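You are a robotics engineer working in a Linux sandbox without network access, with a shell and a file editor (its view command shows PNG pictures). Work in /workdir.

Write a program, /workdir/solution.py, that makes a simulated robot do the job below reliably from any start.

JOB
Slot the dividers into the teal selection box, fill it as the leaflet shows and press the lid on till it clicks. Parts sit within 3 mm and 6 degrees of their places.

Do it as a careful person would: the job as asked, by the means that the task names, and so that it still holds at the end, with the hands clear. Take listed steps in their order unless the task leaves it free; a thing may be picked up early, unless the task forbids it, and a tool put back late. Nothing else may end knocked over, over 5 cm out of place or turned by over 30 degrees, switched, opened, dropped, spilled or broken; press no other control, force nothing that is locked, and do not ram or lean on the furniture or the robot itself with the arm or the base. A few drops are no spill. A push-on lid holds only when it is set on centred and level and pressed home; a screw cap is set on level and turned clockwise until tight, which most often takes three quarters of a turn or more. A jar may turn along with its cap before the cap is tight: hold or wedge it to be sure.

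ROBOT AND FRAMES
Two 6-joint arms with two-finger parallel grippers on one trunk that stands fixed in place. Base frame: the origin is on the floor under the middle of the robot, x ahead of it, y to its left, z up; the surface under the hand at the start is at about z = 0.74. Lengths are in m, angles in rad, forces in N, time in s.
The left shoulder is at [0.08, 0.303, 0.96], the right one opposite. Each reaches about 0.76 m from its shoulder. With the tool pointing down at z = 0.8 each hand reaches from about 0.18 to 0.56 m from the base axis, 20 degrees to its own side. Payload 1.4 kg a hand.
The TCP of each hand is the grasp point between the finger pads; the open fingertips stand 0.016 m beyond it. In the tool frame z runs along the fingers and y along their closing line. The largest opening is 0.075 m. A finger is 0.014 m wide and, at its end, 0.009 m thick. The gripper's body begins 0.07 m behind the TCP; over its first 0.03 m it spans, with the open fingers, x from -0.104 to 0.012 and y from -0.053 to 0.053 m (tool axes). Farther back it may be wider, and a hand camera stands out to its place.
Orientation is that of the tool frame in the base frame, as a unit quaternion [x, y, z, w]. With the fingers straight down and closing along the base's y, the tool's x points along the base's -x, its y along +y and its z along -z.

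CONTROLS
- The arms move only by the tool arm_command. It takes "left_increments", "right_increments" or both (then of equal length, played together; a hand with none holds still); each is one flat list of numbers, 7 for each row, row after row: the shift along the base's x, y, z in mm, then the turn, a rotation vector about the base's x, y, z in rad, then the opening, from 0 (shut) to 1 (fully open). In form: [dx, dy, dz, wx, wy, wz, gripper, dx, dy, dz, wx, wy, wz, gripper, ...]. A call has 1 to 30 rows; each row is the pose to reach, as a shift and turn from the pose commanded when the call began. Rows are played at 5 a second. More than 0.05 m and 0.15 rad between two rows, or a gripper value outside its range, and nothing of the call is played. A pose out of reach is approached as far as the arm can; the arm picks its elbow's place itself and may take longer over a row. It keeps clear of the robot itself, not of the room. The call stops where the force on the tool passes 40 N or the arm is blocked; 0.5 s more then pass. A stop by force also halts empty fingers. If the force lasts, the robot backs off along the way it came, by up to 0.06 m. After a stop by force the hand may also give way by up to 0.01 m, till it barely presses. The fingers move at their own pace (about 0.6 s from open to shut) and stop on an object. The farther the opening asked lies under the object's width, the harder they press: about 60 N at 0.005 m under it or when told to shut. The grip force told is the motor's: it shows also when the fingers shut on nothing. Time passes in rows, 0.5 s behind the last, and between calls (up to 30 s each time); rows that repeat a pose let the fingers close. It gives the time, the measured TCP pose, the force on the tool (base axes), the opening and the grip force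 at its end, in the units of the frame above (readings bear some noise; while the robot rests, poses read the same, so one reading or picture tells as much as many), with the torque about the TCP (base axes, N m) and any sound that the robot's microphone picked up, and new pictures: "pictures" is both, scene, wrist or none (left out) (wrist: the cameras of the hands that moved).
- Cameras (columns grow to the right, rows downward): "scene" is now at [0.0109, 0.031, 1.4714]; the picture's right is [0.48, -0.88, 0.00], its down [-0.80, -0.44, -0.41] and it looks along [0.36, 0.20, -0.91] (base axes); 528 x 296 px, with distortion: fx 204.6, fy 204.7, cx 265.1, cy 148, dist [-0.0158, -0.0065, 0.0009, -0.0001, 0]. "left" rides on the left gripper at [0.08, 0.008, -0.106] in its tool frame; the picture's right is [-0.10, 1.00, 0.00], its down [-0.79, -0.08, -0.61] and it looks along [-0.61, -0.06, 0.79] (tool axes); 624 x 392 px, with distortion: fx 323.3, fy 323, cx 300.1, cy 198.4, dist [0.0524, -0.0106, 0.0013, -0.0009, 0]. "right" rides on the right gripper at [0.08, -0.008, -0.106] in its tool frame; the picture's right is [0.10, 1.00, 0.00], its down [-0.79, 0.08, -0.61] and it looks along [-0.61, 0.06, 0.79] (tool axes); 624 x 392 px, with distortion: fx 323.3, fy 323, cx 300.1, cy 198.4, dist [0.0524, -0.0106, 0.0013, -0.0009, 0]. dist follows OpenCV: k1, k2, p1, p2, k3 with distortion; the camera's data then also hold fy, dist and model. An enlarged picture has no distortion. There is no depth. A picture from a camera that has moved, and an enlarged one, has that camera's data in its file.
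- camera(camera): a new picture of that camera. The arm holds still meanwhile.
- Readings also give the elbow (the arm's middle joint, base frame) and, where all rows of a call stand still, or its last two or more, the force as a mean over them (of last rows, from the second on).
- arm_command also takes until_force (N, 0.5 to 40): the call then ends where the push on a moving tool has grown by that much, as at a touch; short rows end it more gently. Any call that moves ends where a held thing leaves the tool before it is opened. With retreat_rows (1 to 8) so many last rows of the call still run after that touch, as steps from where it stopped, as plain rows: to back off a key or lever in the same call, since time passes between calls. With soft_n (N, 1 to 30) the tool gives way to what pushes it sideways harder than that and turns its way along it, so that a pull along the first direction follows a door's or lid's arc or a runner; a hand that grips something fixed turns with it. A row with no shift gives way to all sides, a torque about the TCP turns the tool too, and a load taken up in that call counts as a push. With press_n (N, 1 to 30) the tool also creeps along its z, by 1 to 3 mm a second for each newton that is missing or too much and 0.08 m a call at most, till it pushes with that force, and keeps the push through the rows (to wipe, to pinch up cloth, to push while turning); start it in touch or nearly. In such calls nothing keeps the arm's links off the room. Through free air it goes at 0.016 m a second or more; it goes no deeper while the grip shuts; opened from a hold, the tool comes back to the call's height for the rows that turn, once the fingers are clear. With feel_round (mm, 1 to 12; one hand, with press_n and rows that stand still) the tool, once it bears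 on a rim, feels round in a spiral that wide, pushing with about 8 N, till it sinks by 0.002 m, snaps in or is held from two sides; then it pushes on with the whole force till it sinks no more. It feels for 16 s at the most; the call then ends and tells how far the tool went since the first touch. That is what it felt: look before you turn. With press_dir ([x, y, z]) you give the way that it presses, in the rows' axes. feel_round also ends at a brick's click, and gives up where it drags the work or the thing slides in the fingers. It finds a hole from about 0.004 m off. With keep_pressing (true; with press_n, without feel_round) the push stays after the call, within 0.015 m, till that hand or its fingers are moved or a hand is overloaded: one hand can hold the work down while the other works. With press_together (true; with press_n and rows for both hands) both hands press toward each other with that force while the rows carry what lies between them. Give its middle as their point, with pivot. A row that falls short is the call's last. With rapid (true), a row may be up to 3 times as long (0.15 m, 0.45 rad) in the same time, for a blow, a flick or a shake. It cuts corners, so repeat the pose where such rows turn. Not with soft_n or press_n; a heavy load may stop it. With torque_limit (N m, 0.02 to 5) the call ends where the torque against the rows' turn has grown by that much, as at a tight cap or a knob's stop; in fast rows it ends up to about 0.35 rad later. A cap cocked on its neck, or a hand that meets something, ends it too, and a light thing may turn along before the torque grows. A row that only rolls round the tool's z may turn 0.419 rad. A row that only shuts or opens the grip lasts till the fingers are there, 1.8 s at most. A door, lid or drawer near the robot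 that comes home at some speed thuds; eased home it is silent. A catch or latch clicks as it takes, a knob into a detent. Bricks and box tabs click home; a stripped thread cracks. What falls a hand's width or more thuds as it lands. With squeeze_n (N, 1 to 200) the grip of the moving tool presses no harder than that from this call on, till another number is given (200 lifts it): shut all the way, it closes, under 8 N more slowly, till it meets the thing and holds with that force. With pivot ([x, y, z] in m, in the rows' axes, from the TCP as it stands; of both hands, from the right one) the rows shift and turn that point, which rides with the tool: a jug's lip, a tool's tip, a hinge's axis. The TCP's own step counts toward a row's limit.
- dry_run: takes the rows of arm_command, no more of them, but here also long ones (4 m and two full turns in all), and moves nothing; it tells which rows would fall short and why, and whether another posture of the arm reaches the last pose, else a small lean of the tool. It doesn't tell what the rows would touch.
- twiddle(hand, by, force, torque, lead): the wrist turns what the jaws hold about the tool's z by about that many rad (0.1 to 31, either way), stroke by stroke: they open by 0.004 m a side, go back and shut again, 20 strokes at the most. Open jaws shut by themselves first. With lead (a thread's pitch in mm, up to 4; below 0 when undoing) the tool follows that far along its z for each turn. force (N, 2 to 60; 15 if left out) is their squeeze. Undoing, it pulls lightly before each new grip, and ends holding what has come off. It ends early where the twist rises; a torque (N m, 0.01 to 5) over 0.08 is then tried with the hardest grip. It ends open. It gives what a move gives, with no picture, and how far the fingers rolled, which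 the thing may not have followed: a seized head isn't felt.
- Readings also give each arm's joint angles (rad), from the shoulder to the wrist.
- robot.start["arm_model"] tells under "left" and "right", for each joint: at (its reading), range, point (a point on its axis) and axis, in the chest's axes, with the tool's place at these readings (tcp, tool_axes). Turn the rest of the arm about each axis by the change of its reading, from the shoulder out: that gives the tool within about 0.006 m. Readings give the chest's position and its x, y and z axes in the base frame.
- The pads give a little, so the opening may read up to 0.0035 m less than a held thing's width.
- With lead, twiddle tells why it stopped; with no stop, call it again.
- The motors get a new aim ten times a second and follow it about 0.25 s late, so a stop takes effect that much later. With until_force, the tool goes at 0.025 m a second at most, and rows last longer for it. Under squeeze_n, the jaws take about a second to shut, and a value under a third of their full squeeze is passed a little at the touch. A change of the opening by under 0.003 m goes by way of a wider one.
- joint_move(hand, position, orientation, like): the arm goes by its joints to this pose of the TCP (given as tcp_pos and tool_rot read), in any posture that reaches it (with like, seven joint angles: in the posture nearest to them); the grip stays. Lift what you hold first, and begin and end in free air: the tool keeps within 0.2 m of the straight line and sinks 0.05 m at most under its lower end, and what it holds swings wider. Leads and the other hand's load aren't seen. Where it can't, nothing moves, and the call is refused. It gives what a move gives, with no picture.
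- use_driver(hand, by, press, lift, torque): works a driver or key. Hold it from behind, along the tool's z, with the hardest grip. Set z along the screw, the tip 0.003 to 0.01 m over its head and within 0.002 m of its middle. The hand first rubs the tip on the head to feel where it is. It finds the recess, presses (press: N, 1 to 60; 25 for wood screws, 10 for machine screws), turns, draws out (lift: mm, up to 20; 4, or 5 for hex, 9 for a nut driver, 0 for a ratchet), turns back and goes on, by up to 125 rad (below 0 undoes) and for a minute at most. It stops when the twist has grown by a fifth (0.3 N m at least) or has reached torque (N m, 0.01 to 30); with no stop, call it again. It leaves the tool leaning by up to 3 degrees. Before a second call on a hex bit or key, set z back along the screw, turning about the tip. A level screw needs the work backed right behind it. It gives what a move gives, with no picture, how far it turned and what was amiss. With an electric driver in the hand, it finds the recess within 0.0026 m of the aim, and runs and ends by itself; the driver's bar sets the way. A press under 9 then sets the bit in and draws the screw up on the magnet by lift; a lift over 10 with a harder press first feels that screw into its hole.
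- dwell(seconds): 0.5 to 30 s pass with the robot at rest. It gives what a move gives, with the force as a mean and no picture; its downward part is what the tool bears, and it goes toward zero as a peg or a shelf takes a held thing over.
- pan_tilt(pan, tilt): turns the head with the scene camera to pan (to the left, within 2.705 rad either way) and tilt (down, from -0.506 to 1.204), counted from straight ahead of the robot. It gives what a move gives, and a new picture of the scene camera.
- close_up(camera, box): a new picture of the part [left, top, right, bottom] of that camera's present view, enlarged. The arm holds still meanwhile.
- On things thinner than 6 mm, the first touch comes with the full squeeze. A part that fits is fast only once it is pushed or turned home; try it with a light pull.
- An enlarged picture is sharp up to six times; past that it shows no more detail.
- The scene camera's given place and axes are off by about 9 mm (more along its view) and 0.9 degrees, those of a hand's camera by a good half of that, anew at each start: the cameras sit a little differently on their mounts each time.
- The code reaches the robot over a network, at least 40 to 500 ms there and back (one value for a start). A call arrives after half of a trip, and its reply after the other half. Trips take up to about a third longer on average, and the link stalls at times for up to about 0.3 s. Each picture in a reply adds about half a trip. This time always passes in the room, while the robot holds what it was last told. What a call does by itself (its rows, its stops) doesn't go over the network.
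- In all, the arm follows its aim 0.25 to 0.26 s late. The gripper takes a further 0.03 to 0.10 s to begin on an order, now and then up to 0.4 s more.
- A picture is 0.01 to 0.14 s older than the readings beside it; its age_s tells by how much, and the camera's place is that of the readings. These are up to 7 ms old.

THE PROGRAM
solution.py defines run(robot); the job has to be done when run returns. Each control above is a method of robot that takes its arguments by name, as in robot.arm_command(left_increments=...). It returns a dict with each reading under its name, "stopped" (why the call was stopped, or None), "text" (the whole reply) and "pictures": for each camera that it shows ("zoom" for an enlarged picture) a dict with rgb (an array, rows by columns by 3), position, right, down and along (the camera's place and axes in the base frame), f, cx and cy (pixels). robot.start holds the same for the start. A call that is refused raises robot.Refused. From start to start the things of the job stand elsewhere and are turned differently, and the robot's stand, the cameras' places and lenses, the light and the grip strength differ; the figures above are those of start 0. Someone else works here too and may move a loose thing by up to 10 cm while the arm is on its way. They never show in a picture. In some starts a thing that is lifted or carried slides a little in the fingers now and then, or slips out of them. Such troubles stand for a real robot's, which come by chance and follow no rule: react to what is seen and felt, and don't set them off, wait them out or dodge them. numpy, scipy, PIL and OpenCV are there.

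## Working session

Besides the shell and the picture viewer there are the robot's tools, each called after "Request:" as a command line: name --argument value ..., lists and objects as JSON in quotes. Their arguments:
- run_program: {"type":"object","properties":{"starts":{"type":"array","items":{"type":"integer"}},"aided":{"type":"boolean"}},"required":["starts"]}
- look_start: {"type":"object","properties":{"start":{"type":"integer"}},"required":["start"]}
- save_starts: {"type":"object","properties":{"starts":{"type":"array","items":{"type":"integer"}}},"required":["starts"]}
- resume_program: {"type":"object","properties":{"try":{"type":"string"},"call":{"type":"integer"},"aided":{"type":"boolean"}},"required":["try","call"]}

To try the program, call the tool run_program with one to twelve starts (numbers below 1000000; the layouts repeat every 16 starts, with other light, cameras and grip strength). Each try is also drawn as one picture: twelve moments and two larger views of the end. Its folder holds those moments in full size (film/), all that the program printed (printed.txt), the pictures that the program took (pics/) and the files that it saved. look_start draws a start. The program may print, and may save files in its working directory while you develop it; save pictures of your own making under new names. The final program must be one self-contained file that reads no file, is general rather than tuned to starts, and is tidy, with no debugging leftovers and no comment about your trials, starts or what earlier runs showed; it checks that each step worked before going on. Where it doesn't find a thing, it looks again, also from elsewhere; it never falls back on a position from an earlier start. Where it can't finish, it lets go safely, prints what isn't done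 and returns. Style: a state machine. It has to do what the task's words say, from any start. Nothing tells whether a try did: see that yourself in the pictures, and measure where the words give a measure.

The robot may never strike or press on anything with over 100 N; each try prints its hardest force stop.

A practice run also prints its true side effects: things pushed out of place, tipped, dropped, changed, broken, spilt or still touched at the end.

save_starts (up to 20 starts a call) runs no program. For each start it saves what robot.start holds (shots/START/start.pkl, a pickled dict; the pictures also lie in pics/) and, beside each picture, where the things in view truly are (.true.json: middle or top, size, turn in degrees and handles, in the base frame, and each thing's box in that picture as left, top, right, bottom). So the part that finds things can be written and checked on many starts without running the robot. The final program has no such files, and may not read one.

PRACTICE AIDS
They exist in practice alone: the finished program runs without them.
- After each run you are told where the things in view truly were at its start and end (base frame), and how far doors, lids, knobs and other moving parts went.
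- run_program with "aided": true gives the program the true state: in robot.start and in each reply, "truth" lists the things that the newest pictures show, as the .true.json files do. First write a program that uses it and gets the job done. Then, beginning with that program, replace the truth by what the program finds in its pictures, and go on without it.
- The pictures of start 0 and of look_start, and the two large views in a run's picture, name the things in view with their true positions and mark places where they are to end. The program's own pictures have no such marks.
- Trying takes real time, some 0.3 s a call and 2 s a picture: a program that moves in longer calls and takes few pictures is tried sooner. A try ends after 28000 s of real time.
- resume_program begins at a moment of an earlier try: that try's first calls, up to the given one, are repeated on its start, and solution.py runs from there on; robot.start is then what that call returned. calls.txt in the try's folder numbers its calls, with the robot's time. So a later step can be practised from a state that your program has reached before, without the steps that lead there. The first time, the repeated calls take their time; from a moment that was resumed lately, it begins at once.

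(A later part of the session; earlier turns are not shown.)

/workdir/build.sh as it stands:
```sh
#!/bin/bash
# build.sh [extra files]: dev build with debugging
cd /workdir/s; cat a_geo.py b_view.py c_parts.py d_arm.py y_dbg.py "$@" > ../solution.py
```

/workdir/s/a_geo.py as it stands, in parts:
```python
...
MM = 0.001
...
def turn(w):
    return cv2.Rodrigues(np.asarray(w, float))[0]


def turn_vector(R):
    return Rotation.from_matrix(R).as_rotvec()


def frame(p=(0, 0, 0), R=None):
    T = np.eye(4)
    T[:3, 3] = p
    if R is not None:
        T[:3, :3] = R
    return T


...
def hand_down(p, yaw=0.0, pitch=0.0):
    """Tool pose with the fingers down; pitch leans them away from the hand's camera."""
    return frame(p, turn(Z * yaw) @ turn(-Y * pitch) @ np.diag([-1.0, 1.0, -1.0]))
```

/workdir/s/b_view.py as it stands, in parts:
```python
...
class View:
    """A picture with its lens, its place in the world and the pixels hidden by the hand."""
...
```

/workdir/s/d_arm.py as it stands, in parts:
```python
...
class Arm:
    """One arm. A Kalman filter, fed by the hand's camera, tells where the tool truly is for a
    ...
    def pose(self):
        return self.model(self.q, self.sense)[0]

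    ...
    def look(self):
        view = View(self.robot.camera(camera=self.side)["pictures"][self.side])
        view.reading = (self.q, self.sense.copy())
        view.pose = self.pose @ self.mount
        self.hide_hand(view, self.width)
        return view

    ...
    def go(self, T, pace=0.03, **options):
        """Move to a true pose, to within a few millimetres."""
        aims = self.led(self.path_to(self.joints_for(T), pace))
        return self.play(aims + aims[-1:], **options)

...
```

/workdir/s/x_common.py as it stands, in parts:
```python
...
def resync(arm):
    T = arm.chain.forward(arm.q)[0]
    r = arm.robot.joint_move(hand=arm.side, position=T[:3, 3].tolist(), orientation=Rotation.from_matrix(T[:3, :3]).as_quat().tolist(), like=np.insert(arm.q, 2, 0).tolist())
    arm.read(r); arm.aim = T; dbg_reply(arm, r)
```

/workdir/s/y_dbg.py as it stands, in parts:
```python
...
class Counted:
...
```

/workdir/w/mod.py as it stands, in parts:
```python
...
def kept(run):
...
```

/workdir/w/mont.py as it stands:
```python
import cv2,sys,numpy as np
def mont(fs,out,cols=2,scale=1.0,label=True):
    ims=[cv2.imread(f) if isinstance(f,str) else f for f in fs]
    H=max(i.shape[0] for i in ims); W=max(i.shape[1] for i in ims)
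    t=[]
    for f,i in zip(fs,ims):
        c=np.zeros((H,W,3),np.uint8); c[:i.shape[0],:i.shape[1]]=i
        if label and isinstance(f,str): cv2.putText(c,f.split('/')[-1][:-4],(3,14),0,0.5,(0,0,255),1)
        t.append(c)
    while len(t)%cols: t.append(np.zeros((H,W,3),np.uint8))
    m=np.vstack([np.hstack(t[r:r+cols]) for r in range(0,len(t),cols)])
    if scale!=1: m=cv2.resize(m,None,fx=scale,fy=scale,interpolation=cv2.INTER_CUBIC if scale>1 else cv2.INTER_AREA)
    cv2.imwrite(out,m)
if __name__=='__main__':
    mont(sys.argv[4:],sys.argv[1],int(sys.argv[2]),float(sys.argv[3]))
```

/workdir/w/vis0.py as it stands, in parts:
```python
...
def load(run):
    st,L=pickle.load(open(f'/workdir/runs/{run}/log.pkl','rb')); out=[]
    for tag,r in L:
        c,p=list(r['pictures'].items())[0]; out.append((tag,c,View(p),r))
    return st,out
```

View /workdir/w/a.png

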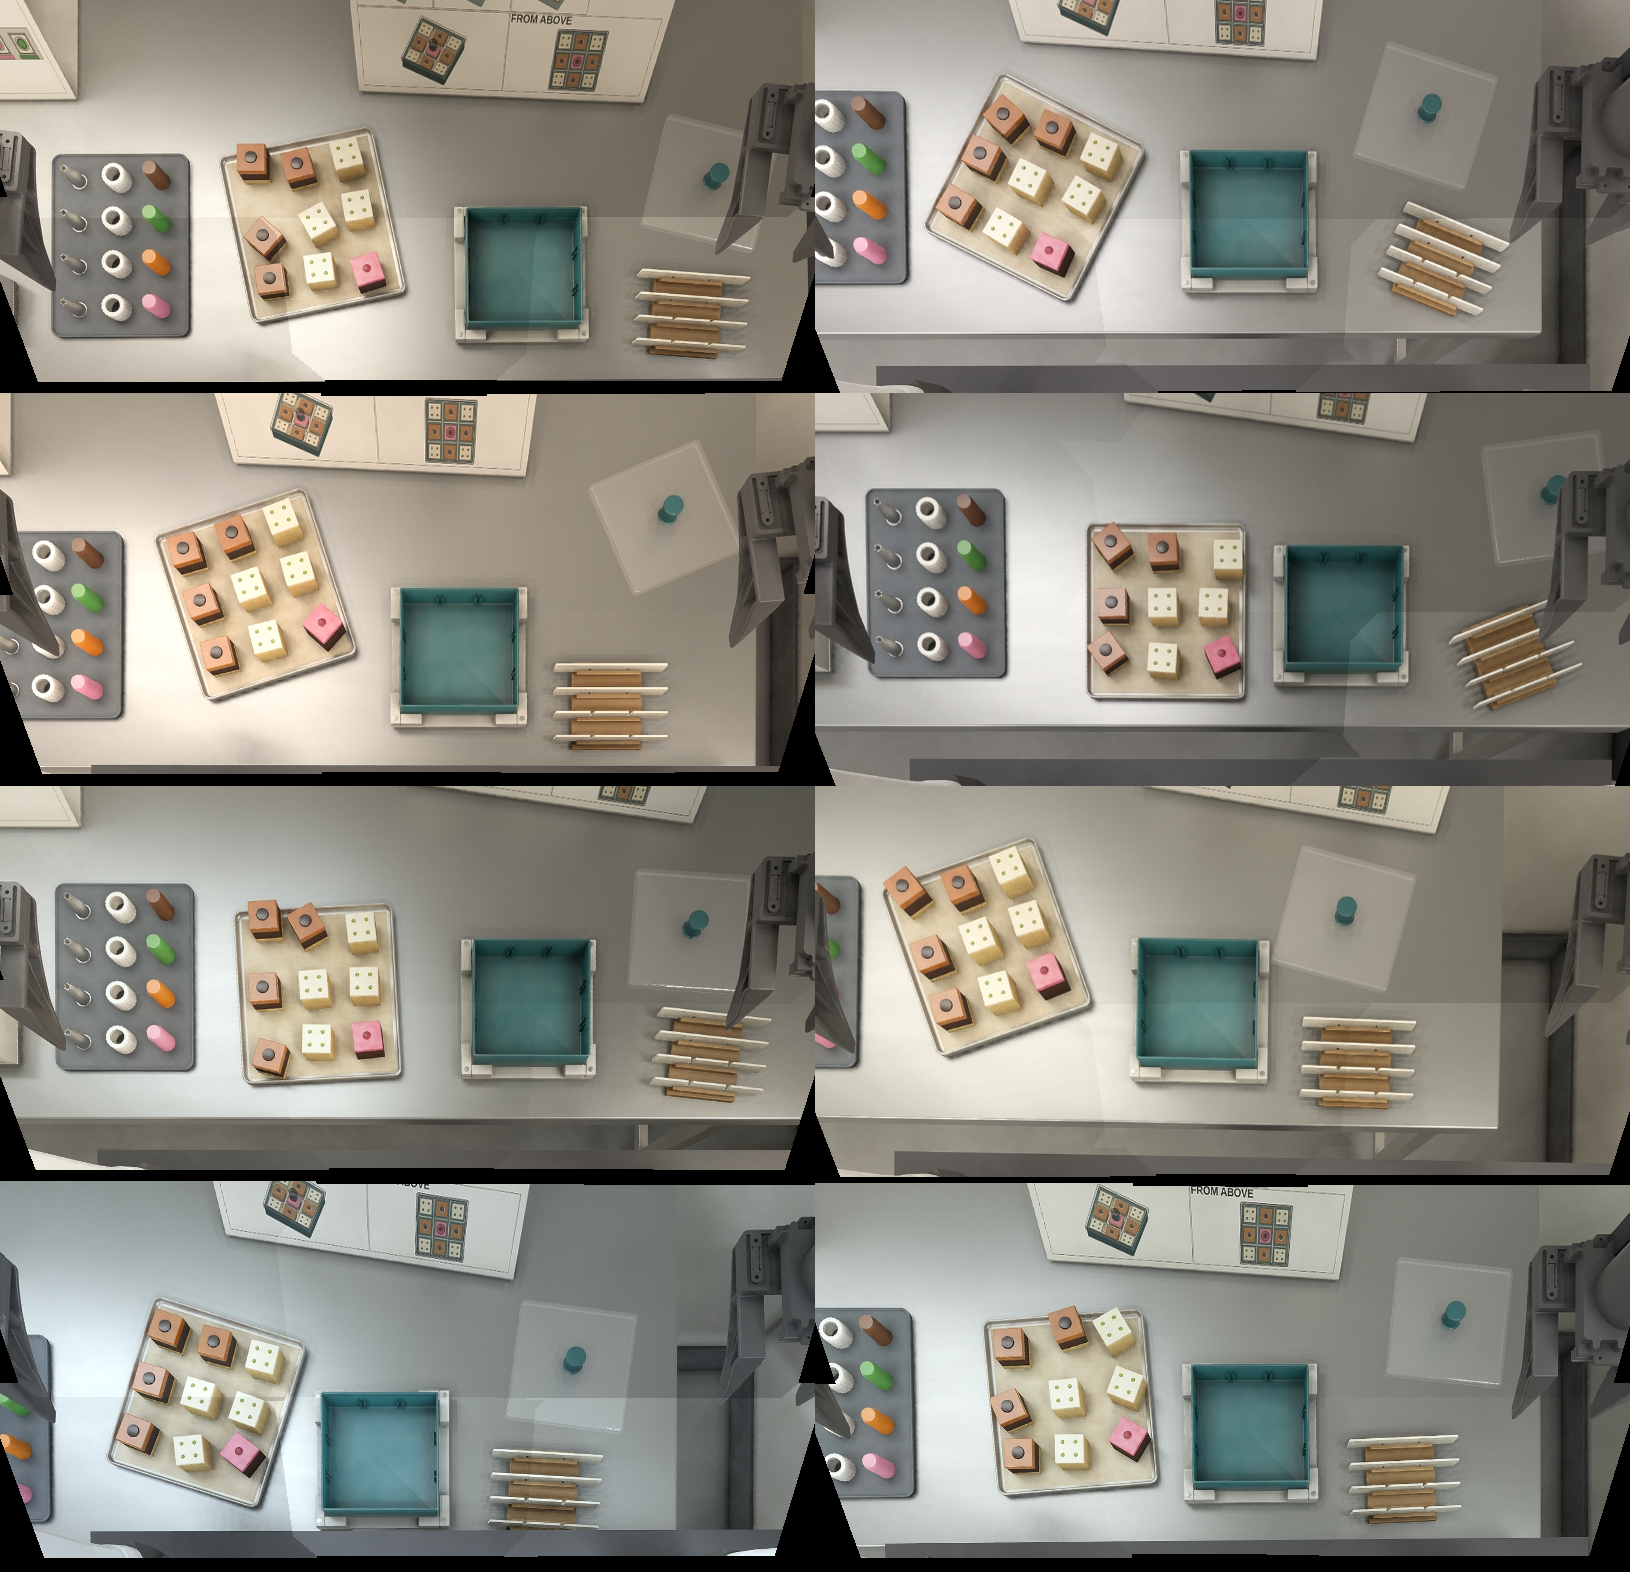

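```bash
cd /workdir/w; cat > t6.py <<'E'
from mod import *
V=kept('018_start1'); print([v.tag for v in V])
ims=[v.rgb[...,::-1].astype(np.uint8) for v in V if v.tag.startswith('rack')]
mont(ims,'a.png',2,1.2)
E
python3 t6.py; ls ../runs/013_start1/pics | head -80 | tr '\n' ' '
```

```text
['raspberry brownie', 'raspberry brownie_zoom', 'raspberry brownie', 'raspberry brownie_zoom', 'raspberry brownie', 'raspberry brownie_zoom', 'raspberry brownie_held', 'raspberry brownie_held_zoom', 'toffee brownie', 'toffee brownie_zoom', 'toffee brownie', 'toffee brownie_zoom', 'toffee brownie', 'toffee brownie_zoom', 'toffee brownie_held', 'toffee brownie_held_zoom', 'pistachio blondie', 'pistachio blondie_zoom', 'pistachio blondie', 'pistachio blondie_zoom', 'pistachio blondie', 'pistachio blondie_zoom', 'pistachio blondie_held', 'pistachio blondie_held_zoom', 'lid', 'lid_zoom', 'lidcorner', 'lidcorner_zoom', 'lid', 'lid_zoom', 'lidcorner', 'lidcorner_zoom', 'lid', 'lid_zoom', 'lidcorner', 'lidcorner_zoom', 'rack', 'rack_zoom', 'rack', 'rack_zoom', 'rack', 'rack_zoom']
000_left.json 000_left.png 000_right.json 000_right.png 000_scene.json 000_scene.png 003_scene.json 003_scene.png 005_right.json 005_right.png 008_right.json 008_right.png 010_right.json 010_right.png 013_right.json 013_right.png 015_right.json 015_right.png 018_right.json 018_right.png 021_right.json 021_right.png 023_right.json 023_right.png 026_right.json 026_right.png 028_right.json 028_right.png 032_right.json 032_right.png 035_right.json 035_right.png 037_right.json 037_right.png 040_right.json 040_right.png 042_right.json 042_right.png 045_right.json 045_right.png 046_zoom.json 046_zoom.png 048_right.json 048_right.png 052_right.json 052_right.png 055_right.json 055_right.png 057_right.json 057_right.png 060_right.json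 060_right.png 062_right.json 062_right.png 066_right.json 066_right.png 069_right.json 069_right.png 071_right.json 071_right.png 074_right.json 074_right.png 076_right.json 076_right.png 079_right.json 079_right.png 080_zoom.json 080_zoom.png 082_right.json 082_right.png 086_right.json 086_right.png 088_right.json 088_right.png 091_right.json 091_right.png 093_right.json 093_right.png 095_right.json 095_right.png 
```

View /workdir/w/a.png

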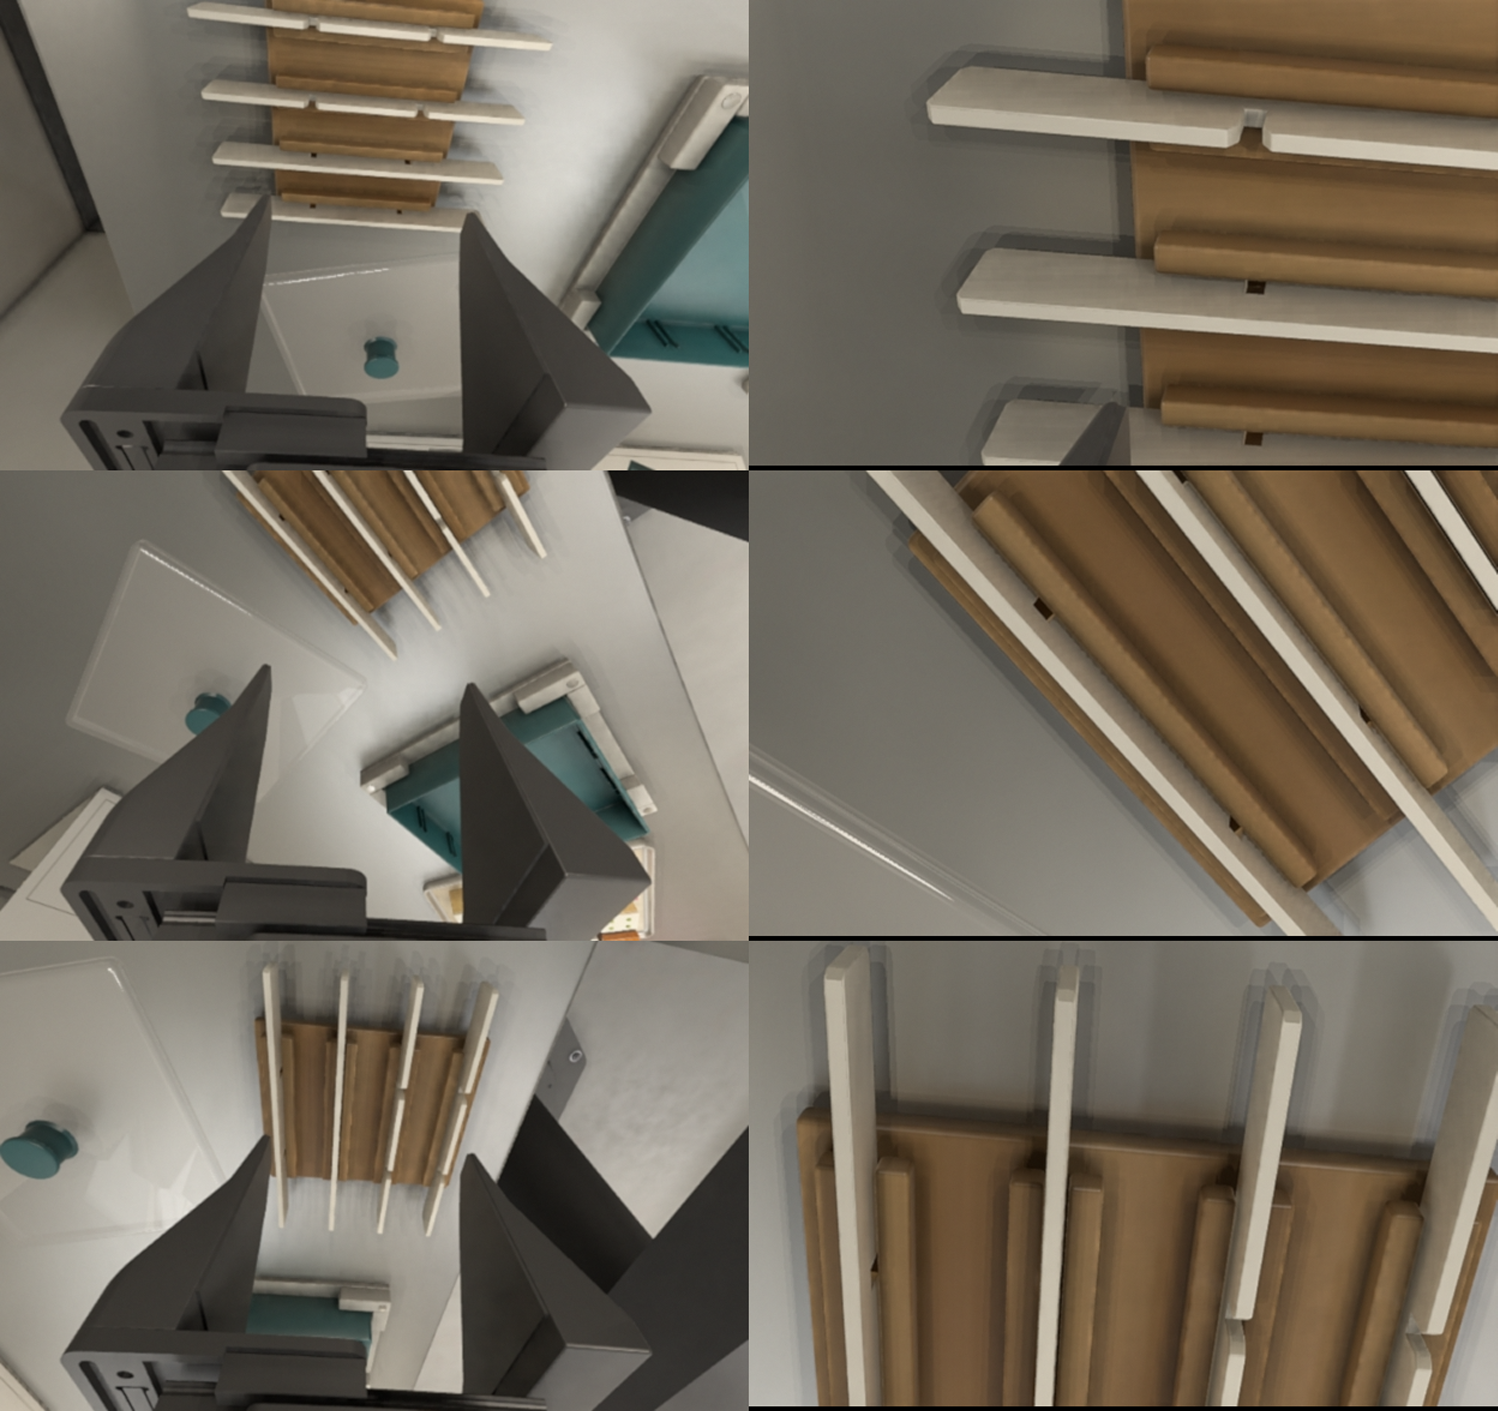

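```bash
cd /workdir/runs/013_start1/pics; ls | grep png | tail -52 | tr '\n' ' '; python3 /workdir/w/mont.py /workdir/w/a.png 3 0.9 026_right.png 045_right.png 046_zoom.png 080_zoom.png 086_right.png $(ls *zoom.png | tail -2) $(ls *right.png | tail -3 | head -1) $(ls *right.png | tail -1)
```

```text
018_right.png 021_right.png 023_right.png 026_right.png 028_right.png 032_right.png 035_right.png 037_right.png 040_right.png 042_right.png 045_right.png 046_zoom.png 048_right.png 052_right.png 055_right.png 057_right.png 060_right.png 062_right.png 066_right.png 069_right.png 071_right.png 074_right.png 076_right.png 079_right.png 080_zoom.png 082_right.png 086_right.png 088_right.png 091_right.png 093_right.png 095_right.png 099_right.png 102_right.png 104_right.png 106_right.png 109_right.png 111_right.png 112_zoom.png 115_right.png 118_right.png 121_right.png 123_right.png 125_right.png 128_right.png 131_right.png 134_right.png 136_right.png 138_right.png 141_right.png 142_zoom.png 144_right.png 147_right.png 
```

View /workdir/w/a.png

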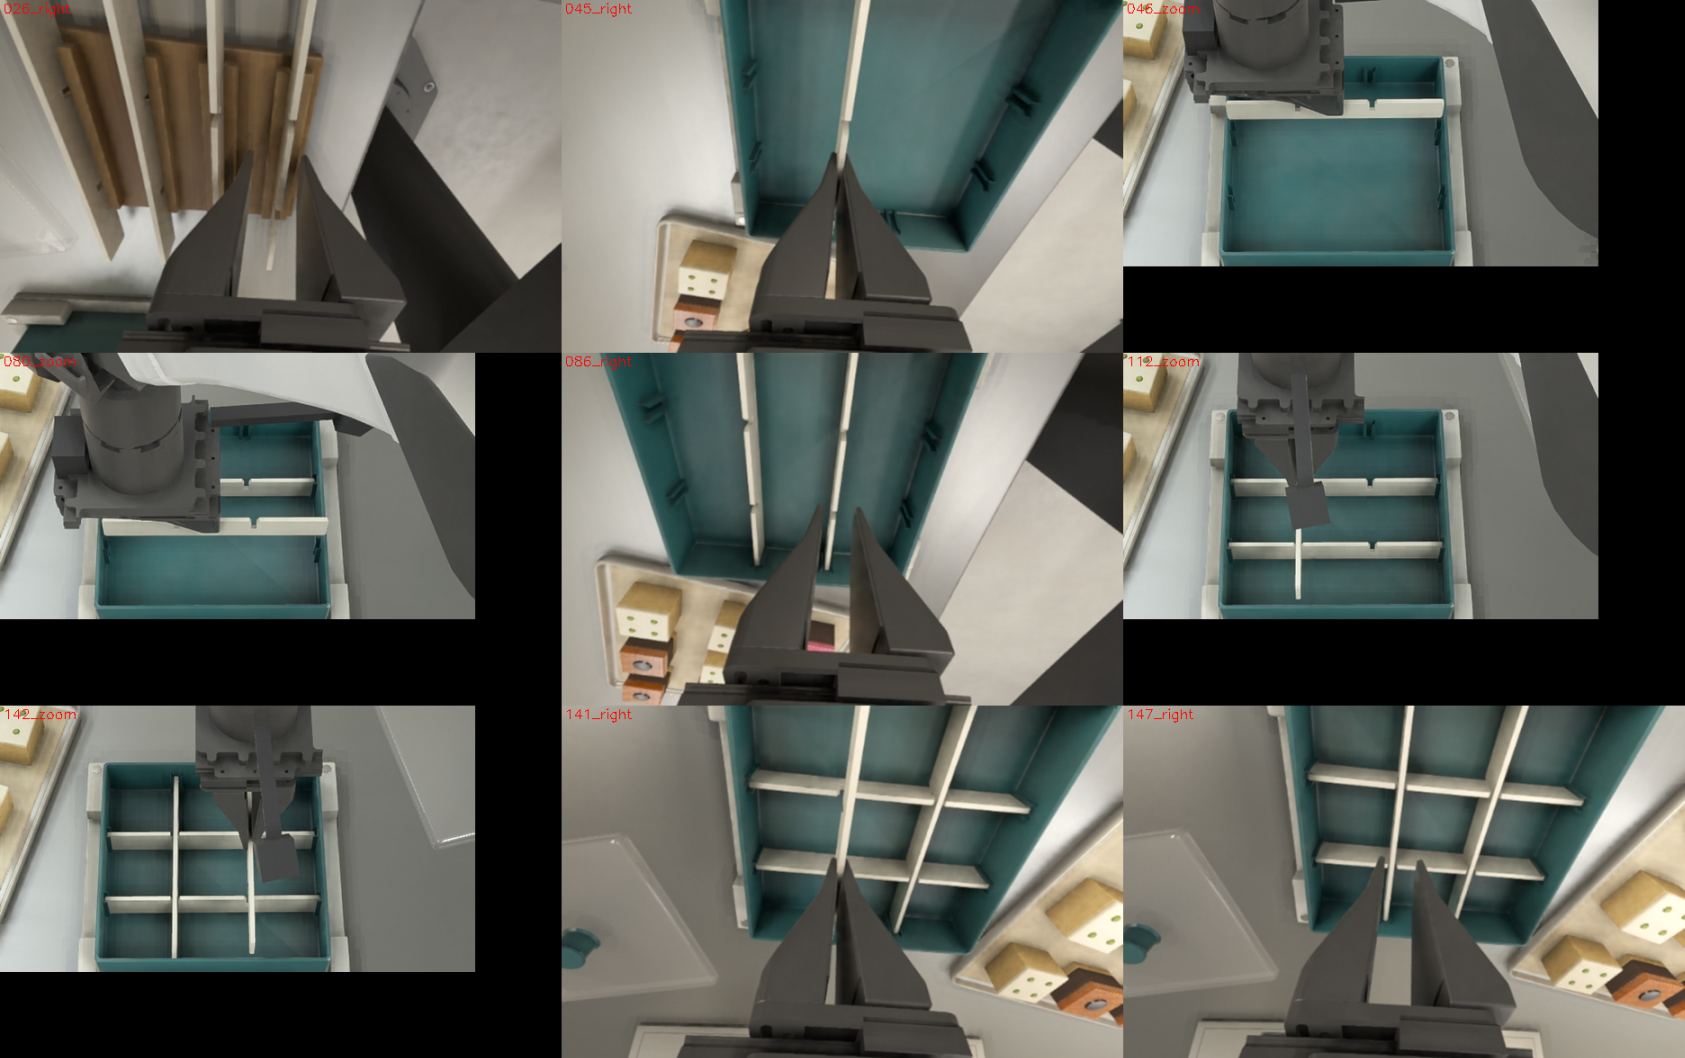

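```bash
cd /workdir/w; cat > t6.py <<'E'
from mod import *
ims=[]
for n in (96,103,110,105):
    V=[View(p) for p in pickle.load(open(f'/workdir/runs/017_start{n}/survey.pkl','rb'))]
    ims.append(V[0].rgb[...,::-1].astype(np.uint8)); print(n,V[0].pose[:3,3]*1000)
mont(ims,'a.png',2,1.7)
E
python3 t6.py
cat > ../s/x9.py <<'E'
def run(robot):
    robot = Counted(robot)
    L, R = Arm(robot, 'left'), Arm(robot, 'right')
    for a in (L, R): resync(a)
    R.go(hand_down((0.3, -0.45, 1.1), 0, 0.5)); L.go(hand_down((0.4, 0.15, 0.95), 0, 0))
    def dry(arm, poses):
        nums = [np.r_[(T[:3, 3] - arm.aim[:3, 3]) / MM, turn_vector(T[:3, :3] @ arm.aim[:3, :3].T), 0.7] for T in poses]
        r = robot.dry_run(**{arm.side + '_increments': np.ravel(nums).tolist()})
        return r
    for yaw, pitch in ((0, 0), (0, 0.3), (-1.57, 0), (-1.57, 0.3)):
        for y, z in ((0.0, 0.79), (0.0, 0.84), (0.12, 0.79), (0.0, 0.9)):
            r = dry(L, [hand_down((x, y, z), yaw, pitch) for x in np.arange(0.33, 0.139, -0.01)])
            print(yaw, pitch, y, z, r['text'][:260].replace('\n', ' | '))
    print({k: v for k, v in r.items() if k != 'text'})
    v = robot.pan_tilt(pan=0.0, tilt=1.2)
    L.go(hand_down((0.4, 0.1, 0.9), -1.9, 0.8)); L.look()
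E
cd ..; ./build.sh x_common.py x9.py
```

```text
96 [  23.     0.1 1474.8]
103 [  22.9    0.  1474.8]
110 [  23.1   -0.  1474.9]
105 [  23.     0.1 1474.8]
```

View /workdir/w/a.png

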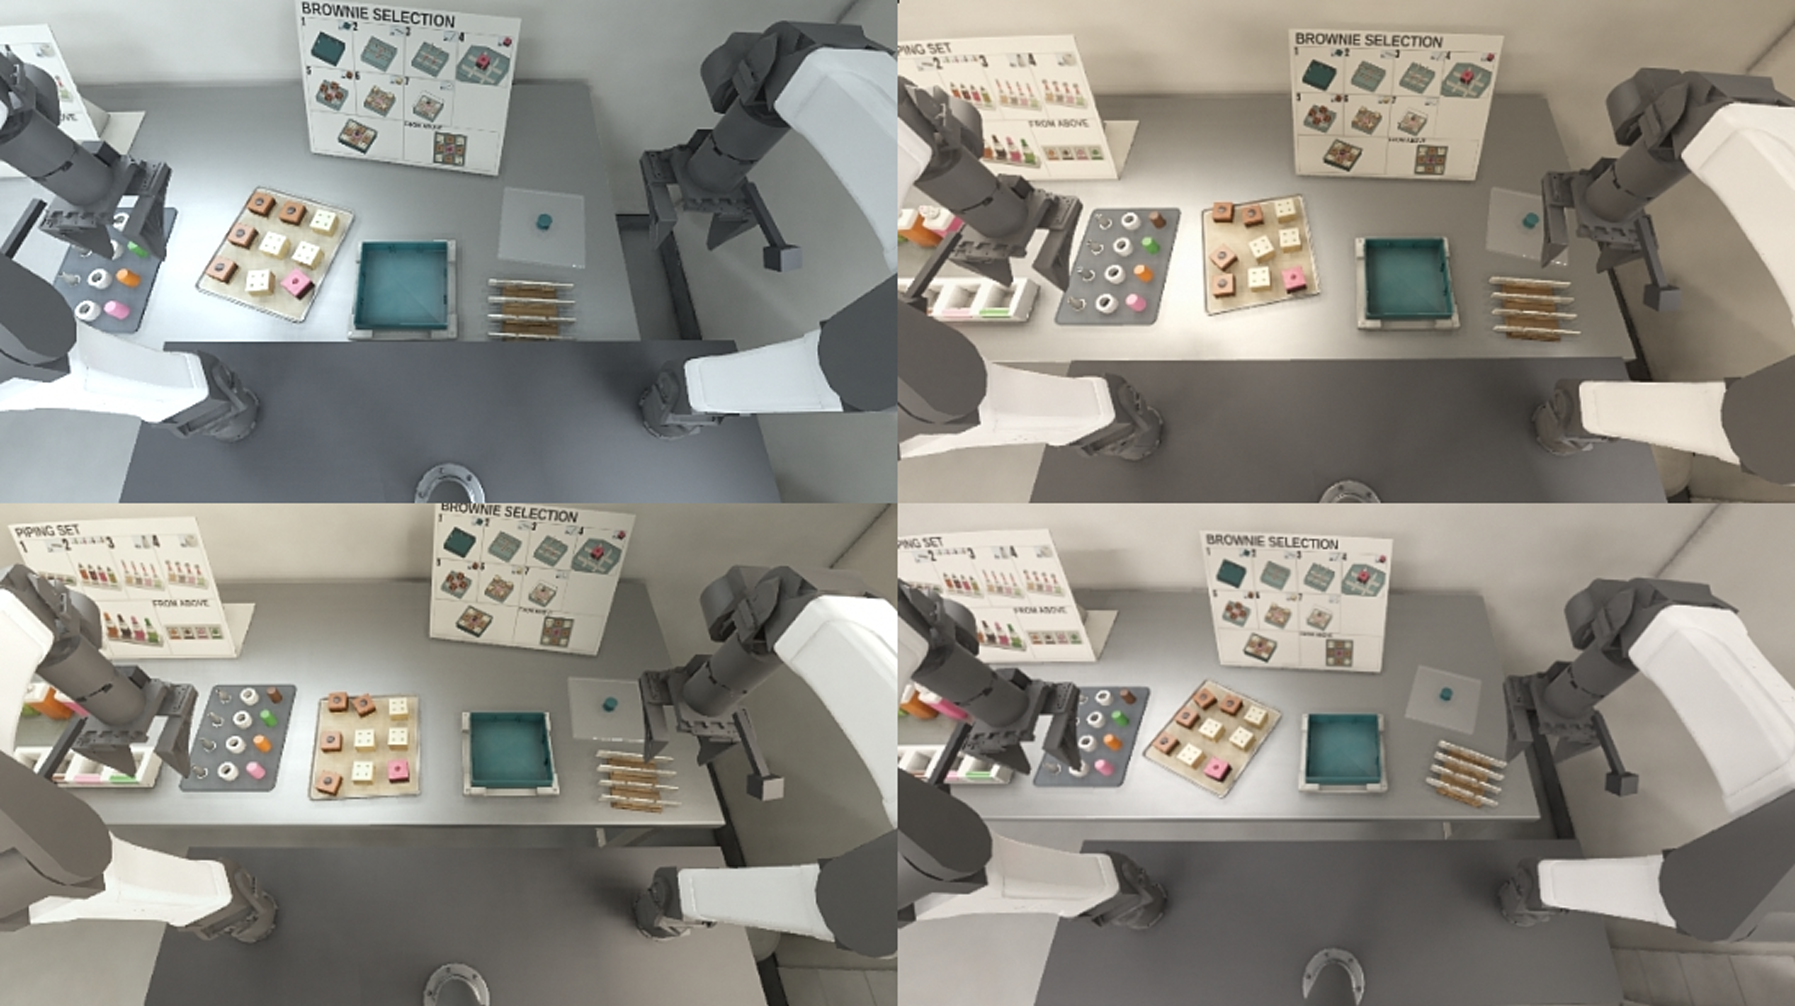

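Request:
run_program --starts '[14]'

```text
start 14: the program ran to its end; ended at 16 s after 24 calls; force stops 0; side effects: none; picture: runs/021_start14/film.png
truly, at the start (base frame, m): 
truly, at the end (base frame, m): 
ow 18: the arm would meet the robot's body; short by 0.013 m and 0.0 rad; no clear posture reaches the last pose from here)
0 0 0.0 0.9 every row is in reach
0 0.3 0.0 0.79 left hand would fall short: row 15, 16, 17, 18, 19, 20 (row 15: the arm would meet the robot's body; short by 0.004 m and 0.0 rad; no clear posture reaches the last pose from here)
0 0.3 0.0 0.84 left hand would fall short: row 17, 18, 19, 20 (row 17: the arm would meet the robot's body; short by 0.008 m and 0.0 rad; no clear posture reaches the last pose from here)
0 0.3 0.12 0.79 left hand would fall short: row 16, 17, 18, 19, 20 (row 16: the arm would meet the robot's body; short by 0.014 m and 0.0 rad; no clear posture reaches the last pose from here)
0 0.3 0.0 0.9 every row is in reach
-1.57 0 0.0 0.79 left hand would fall short: row 12, 13, 14, 15, 16, 17, 18, 19, 20 (row 12: the arm would meet the robot's body; short by 0.009 m and 0.0 rad; no clear posture reaches the last pose from here)
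-1.57 0 0.0 0.84 left hand would fall short: row 13, 14, 15, 16, 17, 18, 19, 20 (row 13: the arm would meet the robot's body; short by 0.009 m and 0.0 rad; no clear posture reaches the last pose from here)
-1.57 0 0.12 0.79 left hand would fall short: row 12, 13, 14, 15, 16, 17, 18, 19, 20 (row 12: the arm would meet the robot's body; short by 0.009 m and 0.0 rad; no clear posture reaches the last pose from here)
-1.57 0 0.0 0.9 every row is in reach
-1.57 0.3 0.0 0.79 left hand would fall short: row 12, 13, 14, 15, 16, 17, 18, 19, 20 (row 12: the arm would meet the robot's body; short by 0.009 m and 0.0 rad; no clear posture reaches the last pose from here)
-1.57 0.3 0.0 0.84 left hand would fall short: row 13, 14, 15, 16, 17, 18, 19, 20 (row 13: the arm would meet the robot's body; short by 0.009 m and 0.0 rad; no clear posture reaches the last pose from here)
-1.57 0.3 0.12 0.79 left hand would fall short: row 12, 13, 14, 15, 16, 17, 18, 19, 20 (row 12: the arm would meet the robot's body; short by 0.009 m and 0.0 rad; no clear posture reaches the last pose from here)
-1.57 0.3 0.0 0.9 every row is in reach
{'stopped': None, 'every row is in reach': '', 'pictures': {}}
22   ! None ['left hand out of reach, approached as far as the arm can: row 21 (row 21: joint 6 at its end (1 is at the shoulder); short by 0.004 m and 0.087 rad)']
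23   ! None ['left hand out of reach, approached as far as the arm can: row 1 (row 1: joint 6 at its end (1 is at the shoulder); short by 0.002 m and 0.105 rad)']
```

```bash
cd /workdir; cut -c1-60 runs/021_start14/printed.txt; grep -o "short by [0-9.]* m" runs/021_start14/printed.txt | tr '\n' ';'; python3 w/mont.py w/a.png 2 1.3 $(ls runs/021_start14/pics/*.png | tail -2)
```

```text
0 0 0.0 0.79 left hand would fall short: row 18, 19, 20 (row
0 0 0.0 0.84 left hand would fall short: row 18, 19, 20 (row
0 0 0.12 0.79 left hand would fall short: row 18, 19, 20 (ro
0 0 0.0 0.9 every row is in reach
0 0.3 0.0 0.79 left hand would fall short: row 15, 16, 17, 1
0 0.3 0.0 0.84 left hand would fall short: row 17, 18, 19, 2
0 0.3 0.12 0.79 left hand would fall short: row 16, 17, 18, 
0 0.3 0.0 0.9 every row is in reach
-1.57 0 0.0 0.79 left hand would fall short: row 12, 13, 14,
-1.57 0 0.0 0.84 left hand would fall short: row 13, 14, 15,
-1.57 0 0.12 0.79 left hand would fall short: row 12, 13, 14
-1.57 0 0.0 0.9 every row is in reach
-1.57 0.3 0.0 0.79 left hand would fall short: row 12, 13, 1
-1.57 0.3 0.0 0.84 left hand would fall short: row 13, 14, 1
-1.57 0.3 0.12 0.79 left hand would fall short: row 12, 13, 
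-1.57 0.3 0.0 0.9 every row is in reach
{'stopped': None, 'every row is in reach': '', 'pictures': {
22   ! None ['left hand out of reach, approached as far as t
23   ! None ['left hand out of reach, approached as far as t
short by 0.013 m;short by 0.013 m;short by 0.013 m;short by 0.004 m;short by 0.008 m;short by 0.014 m;short by 0.009 m;short by 0.009 m;short by 0.009 m;short by 0.009 m;short by 0.009 m;short by 0.009 m;short by 0.004 m;short by 0.002 m;
```

View /workdir/w/a.png

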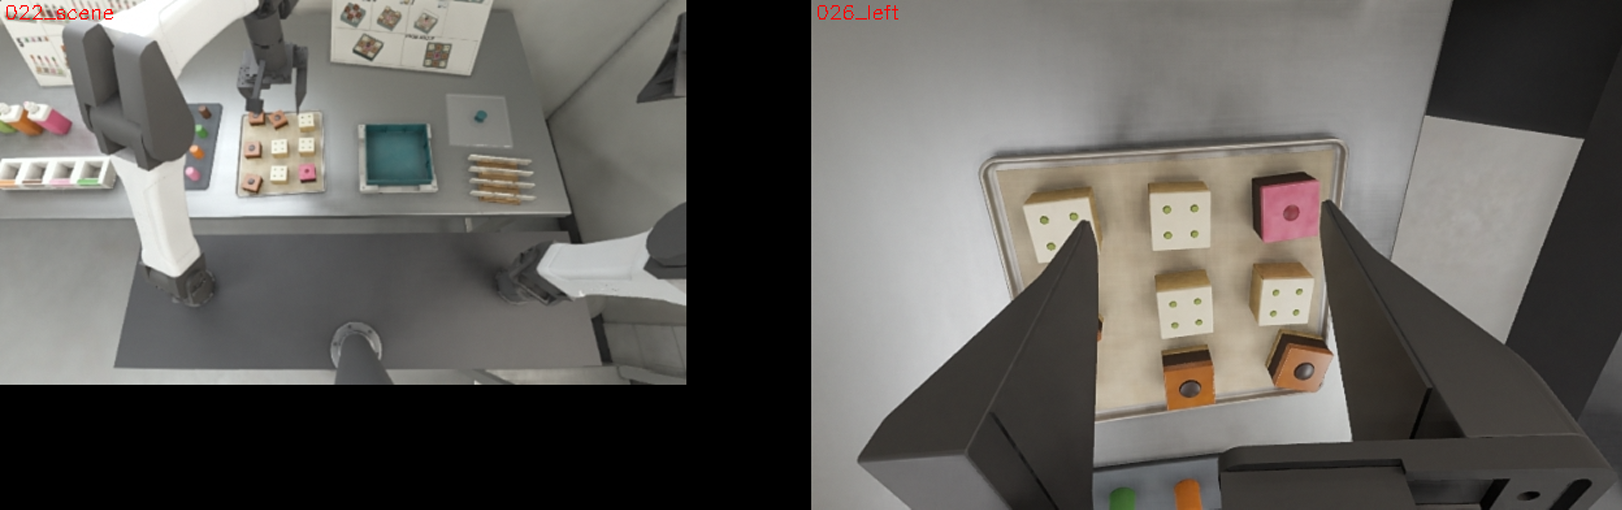

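```bash
cd /workdir; python3 - <<'E'
import json,glob
for n in range(16):
    seen={}
    for f in glob.glob(f'shots/{n}/pics/*.true.json'):
        d=json.load(open(f)); d=d if isinstance(d,list) else d.get('things',d)
        for t in d:
            seen[(t['name'],tuple(t['centre']))]=t
    if seen:
        print(n,[(k[1][:2],t['yaw']) for k,t in sorted(seen.items()) if 'divider' in k[0]][::3],[(k[0][:4],k[1][:2],t['yaw']) for k,t in sorted(seen.items()) if 'lid' in k[0] or 'box' in k[0]])
E
python3 w/mont.py w/a.png 4 0.85 $(for n in 0 1 2 3 4 5 6 7 8 9 10 11 12 13 14 15; do echo shots/$n/pics/000_scene.png; done)
```

```text
1 [((0.285, -0.28), -89.0), ((0.384, -0.278), -89.0)] [('clea', (0.52, -0.245), -165.0), ('teal', (0.39, -0.015), -90.0)]
2 [((0.233, -0.203), -77.0), ((0.33, -0.18), -77.0)] [('clea', (0.463, -0.215), 5.0), ('teal', (0.34, 0.035), -90.0)]
4 [((0.302, -0.12), -96.0), ((0.4, -0.13), -96.0)] [('clea', (0.551, -0.167), -96.0), ('teal', (0.39, 0.085), -90.0)]
5 [((0.289, -0.148), -91.0), ((0.388, -0.15), -91.0)] [('clea', (0.537, -0.149), -159.0)]
6 [((0.309, -0.319), -85.0), ((0.407, -0.31), -85.0)] [('clea', (0.525, -0.36), -90.0), ('teal', (0.39, -0.115), -90.0)]
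8 [((0.209, -0.256), -89.0), ((0.308, -0.254), -89.0)] [('clea', (0.461, -0.258), -86.0), ('teal', (0.29, -0.015), -90.0)]
10 [((0.29, -0.237), -94.0), ((0.389, -0.244), -94.0)] [('clea', (0.515, -0.195), -89.0)]
11 [((0.293, -0.303), -77.0), ((0.39, -0.281), -77.0)] [('clea', (0.518, -0.321), -89.0)]
```

View /workdir/w/a.png

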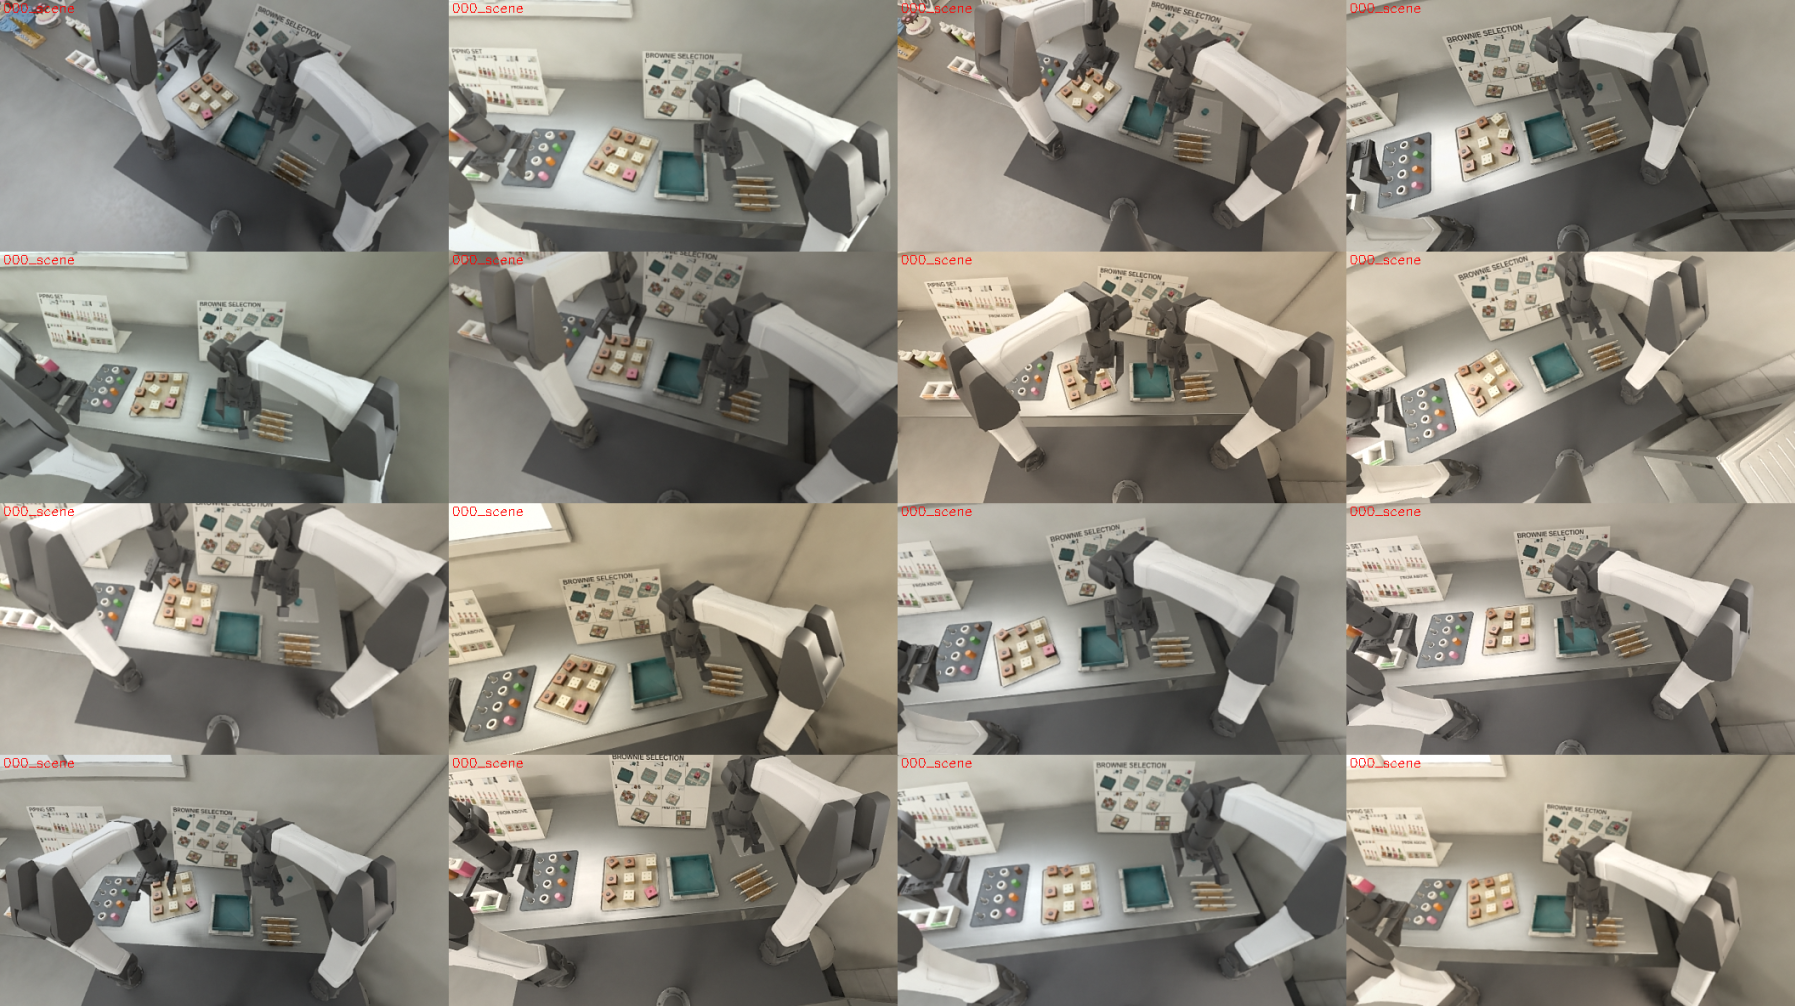

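```bash
cd /workdir; cat > s/x9.py <<'E'
import re
def run(robot):
    robot = Counted(robot)
    L, R = Arm(robot, 'left'), Arm(robot, 'right')
    for a in (L, R): resync(a)
    L.go(hand_down((0.3, 0.45, 1.1), 0, 0.5)); R.go(hand_down((0.3, -0.25, 0.9), 1.57, 0), opening=0.02)
    def dry(arm, poses, op):
        nums = [np.r_[(T[:3, 3] - arm.aim[:3, 3]) / MM, turn_vector(T[:3, :3] @ arm.aim[:3, :3].T), op] for T in poses]
        t = robot.dry_run(**{arm.side + '_increments': np.ravel(nums).tolist()})['text']
        m = re.search(r'\(row (\d+): (.*?);', t)
        return (int(m.group(1)) - 1, m.group(2)[-12:]) if m else (len(poses) - 1, 'ok')
    xs = np.arange(0.26, 0.1739, -0.003)
    for op in (0.27, 1.0):
      for yaw in (1.57, -1.57, 1.35, 1.75):
        if op == 1.0 and yaw != 1.57: continue
        for pitch, lean in ((0, 0), (0.3, 0), (0.6, 0), (-0.3, 0), (0, 0.1), (0, 0.2)):
            out = []
            for z in (0.777, 0.80, 0.83, 0.86):
                i, why = dry(R, [frame((x, -0.256, z), turn(Y * lean) @ hand_down((0, 0, 0), yaw, pitch)[:3, :3]) for x in xs], op)
                out.append('%d%s' % (round(xs[i] * 1000), '' if 'body' in why else why))
            print(op, yaw, pitch, lean, out)
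    R.go(hand_down((0.33, -0.25, 0.86), 1.9, 0.9)); R.look()
    R.go(hand_down((0.28, -0.25, 0.83), 1.57, 0.0)); L.go(hand_down((0.27, 0.15, 0.85), -1.57, 0.9)); L.look()
E
./build.sh x_common.py x9.py
```

```text
(no output)
```

Request:
run_program --starts '[0]'

```text
start 0: the program ran to its end; ended at 31 s after 129 calls; force stops 0; side effects: none; picture: runs/022_start0/film.png
truly, at the start (base frame, m): 
truly, at the end (base frame, m): 
0.27 1.57 0 0 ['209', '197', '188', '179']
0.27 1.57 0.3 0 ['209', '197', '188', '179']
0.27 1.57 0.6 0 ['209', '197', '194', '179']
0.27 1.57 -0.3 0 ['212', '209', '197', '185']
0.27 1.57 0 0.1 ['203', '191', '185', '179']
0.27 1.57 0 0.2 ['197', '185', '185', '182']
0.27 -1.57 0 0 ['260he shoulder)', '260he shoulder)', '260he shoulder)', '260he shoulder)']
0.27 -1.57 0.3 0 ['260he shoulder)', '260he shoulder)', '260he shoulder)', '260he shoulder)']
0.27 -1.57 0.6 0 ['260he shoulder)', '260he shoulder)', '260he shoulder)', '260he shoulder)']
0.27 -1.57 -0.3 0 ['260he shoulder)', '260he shoulder)', '260he shoulder)', '260he shoulder)']
0.27 -1.57 0 0.1 ['260he shoulder)', '260he shoulder)', '260he shoulder)', '260he shoulder)']
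0.27 -1.57 0 0.2 ['260he shoulder)', '260he shoulder)', '260he shoulder)', '260he shoulder)']
0.27 1.35 0 0 ['206', '197', '188', '182']
0.27 1.35 0.3 0 ['212', '200', '191', '182']
0.27 1.35 0.6 0 ['218', '203', '200', '185']
0.27 1.35 -0.3 0 ['203', '200', '188', '182']
0.27 1.35 0 0.1 ['197', '191', '188', '182']
0.27 1.35 0 0.2 ['191', '188', '185', '182']
0.27 1.75 0 0 ['221', '212', '197', '185']
0.27 1.75 0.3 0 ['215', '206', '194', '182']
0.27 1.75 0.6 0 ['209', '197', '191', '182']
0.27 1.75 -0.3 0 ['227', '227', '215', '197']
0.27 1.75 0 0.1 ['215', '206', '194', '185']
0.27 1.75 0 0.2 ['209', '200', '194', '182']
1.0 1.57 0 0 ['209', '197', '188', '179']
1.0 1.57 0.3 0 ['209', '197', '188', '179']
1.0 1.57 0.6 0 ['209', '197', '194', '179']
1.0 1.57 -0.3 0 ['212', '209', '197', '185']
1.0 1.57 0 0.1 ['203', '191', '185', '179']
1.0 1.57 0 0.2 ['197', '185', '185', '182']
125   ! None ['right hand out of reach, approached as far as the arm can: row 11 (row 11: joint 6 at its end (1 is at the shoulder); short by 0.008 m and 0.105 rad)']
```

```bash
cd /workdir; python3 w/mont.py w/a.png 2 1.3 $(ls runs/022_start0/pics/*.png | tail -2) $(ls runs/022_start0/film/*.png | tail -2); ls runs/022_start0/film
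```

```text
00_0s.png
01_0s.png
02_10s.png
03_10s.png
04_15s.png
05_15s.png
06_20s.png
07_20s.png
08_27s.png
09_27s.png
10_31s.png
11_31s.png
```

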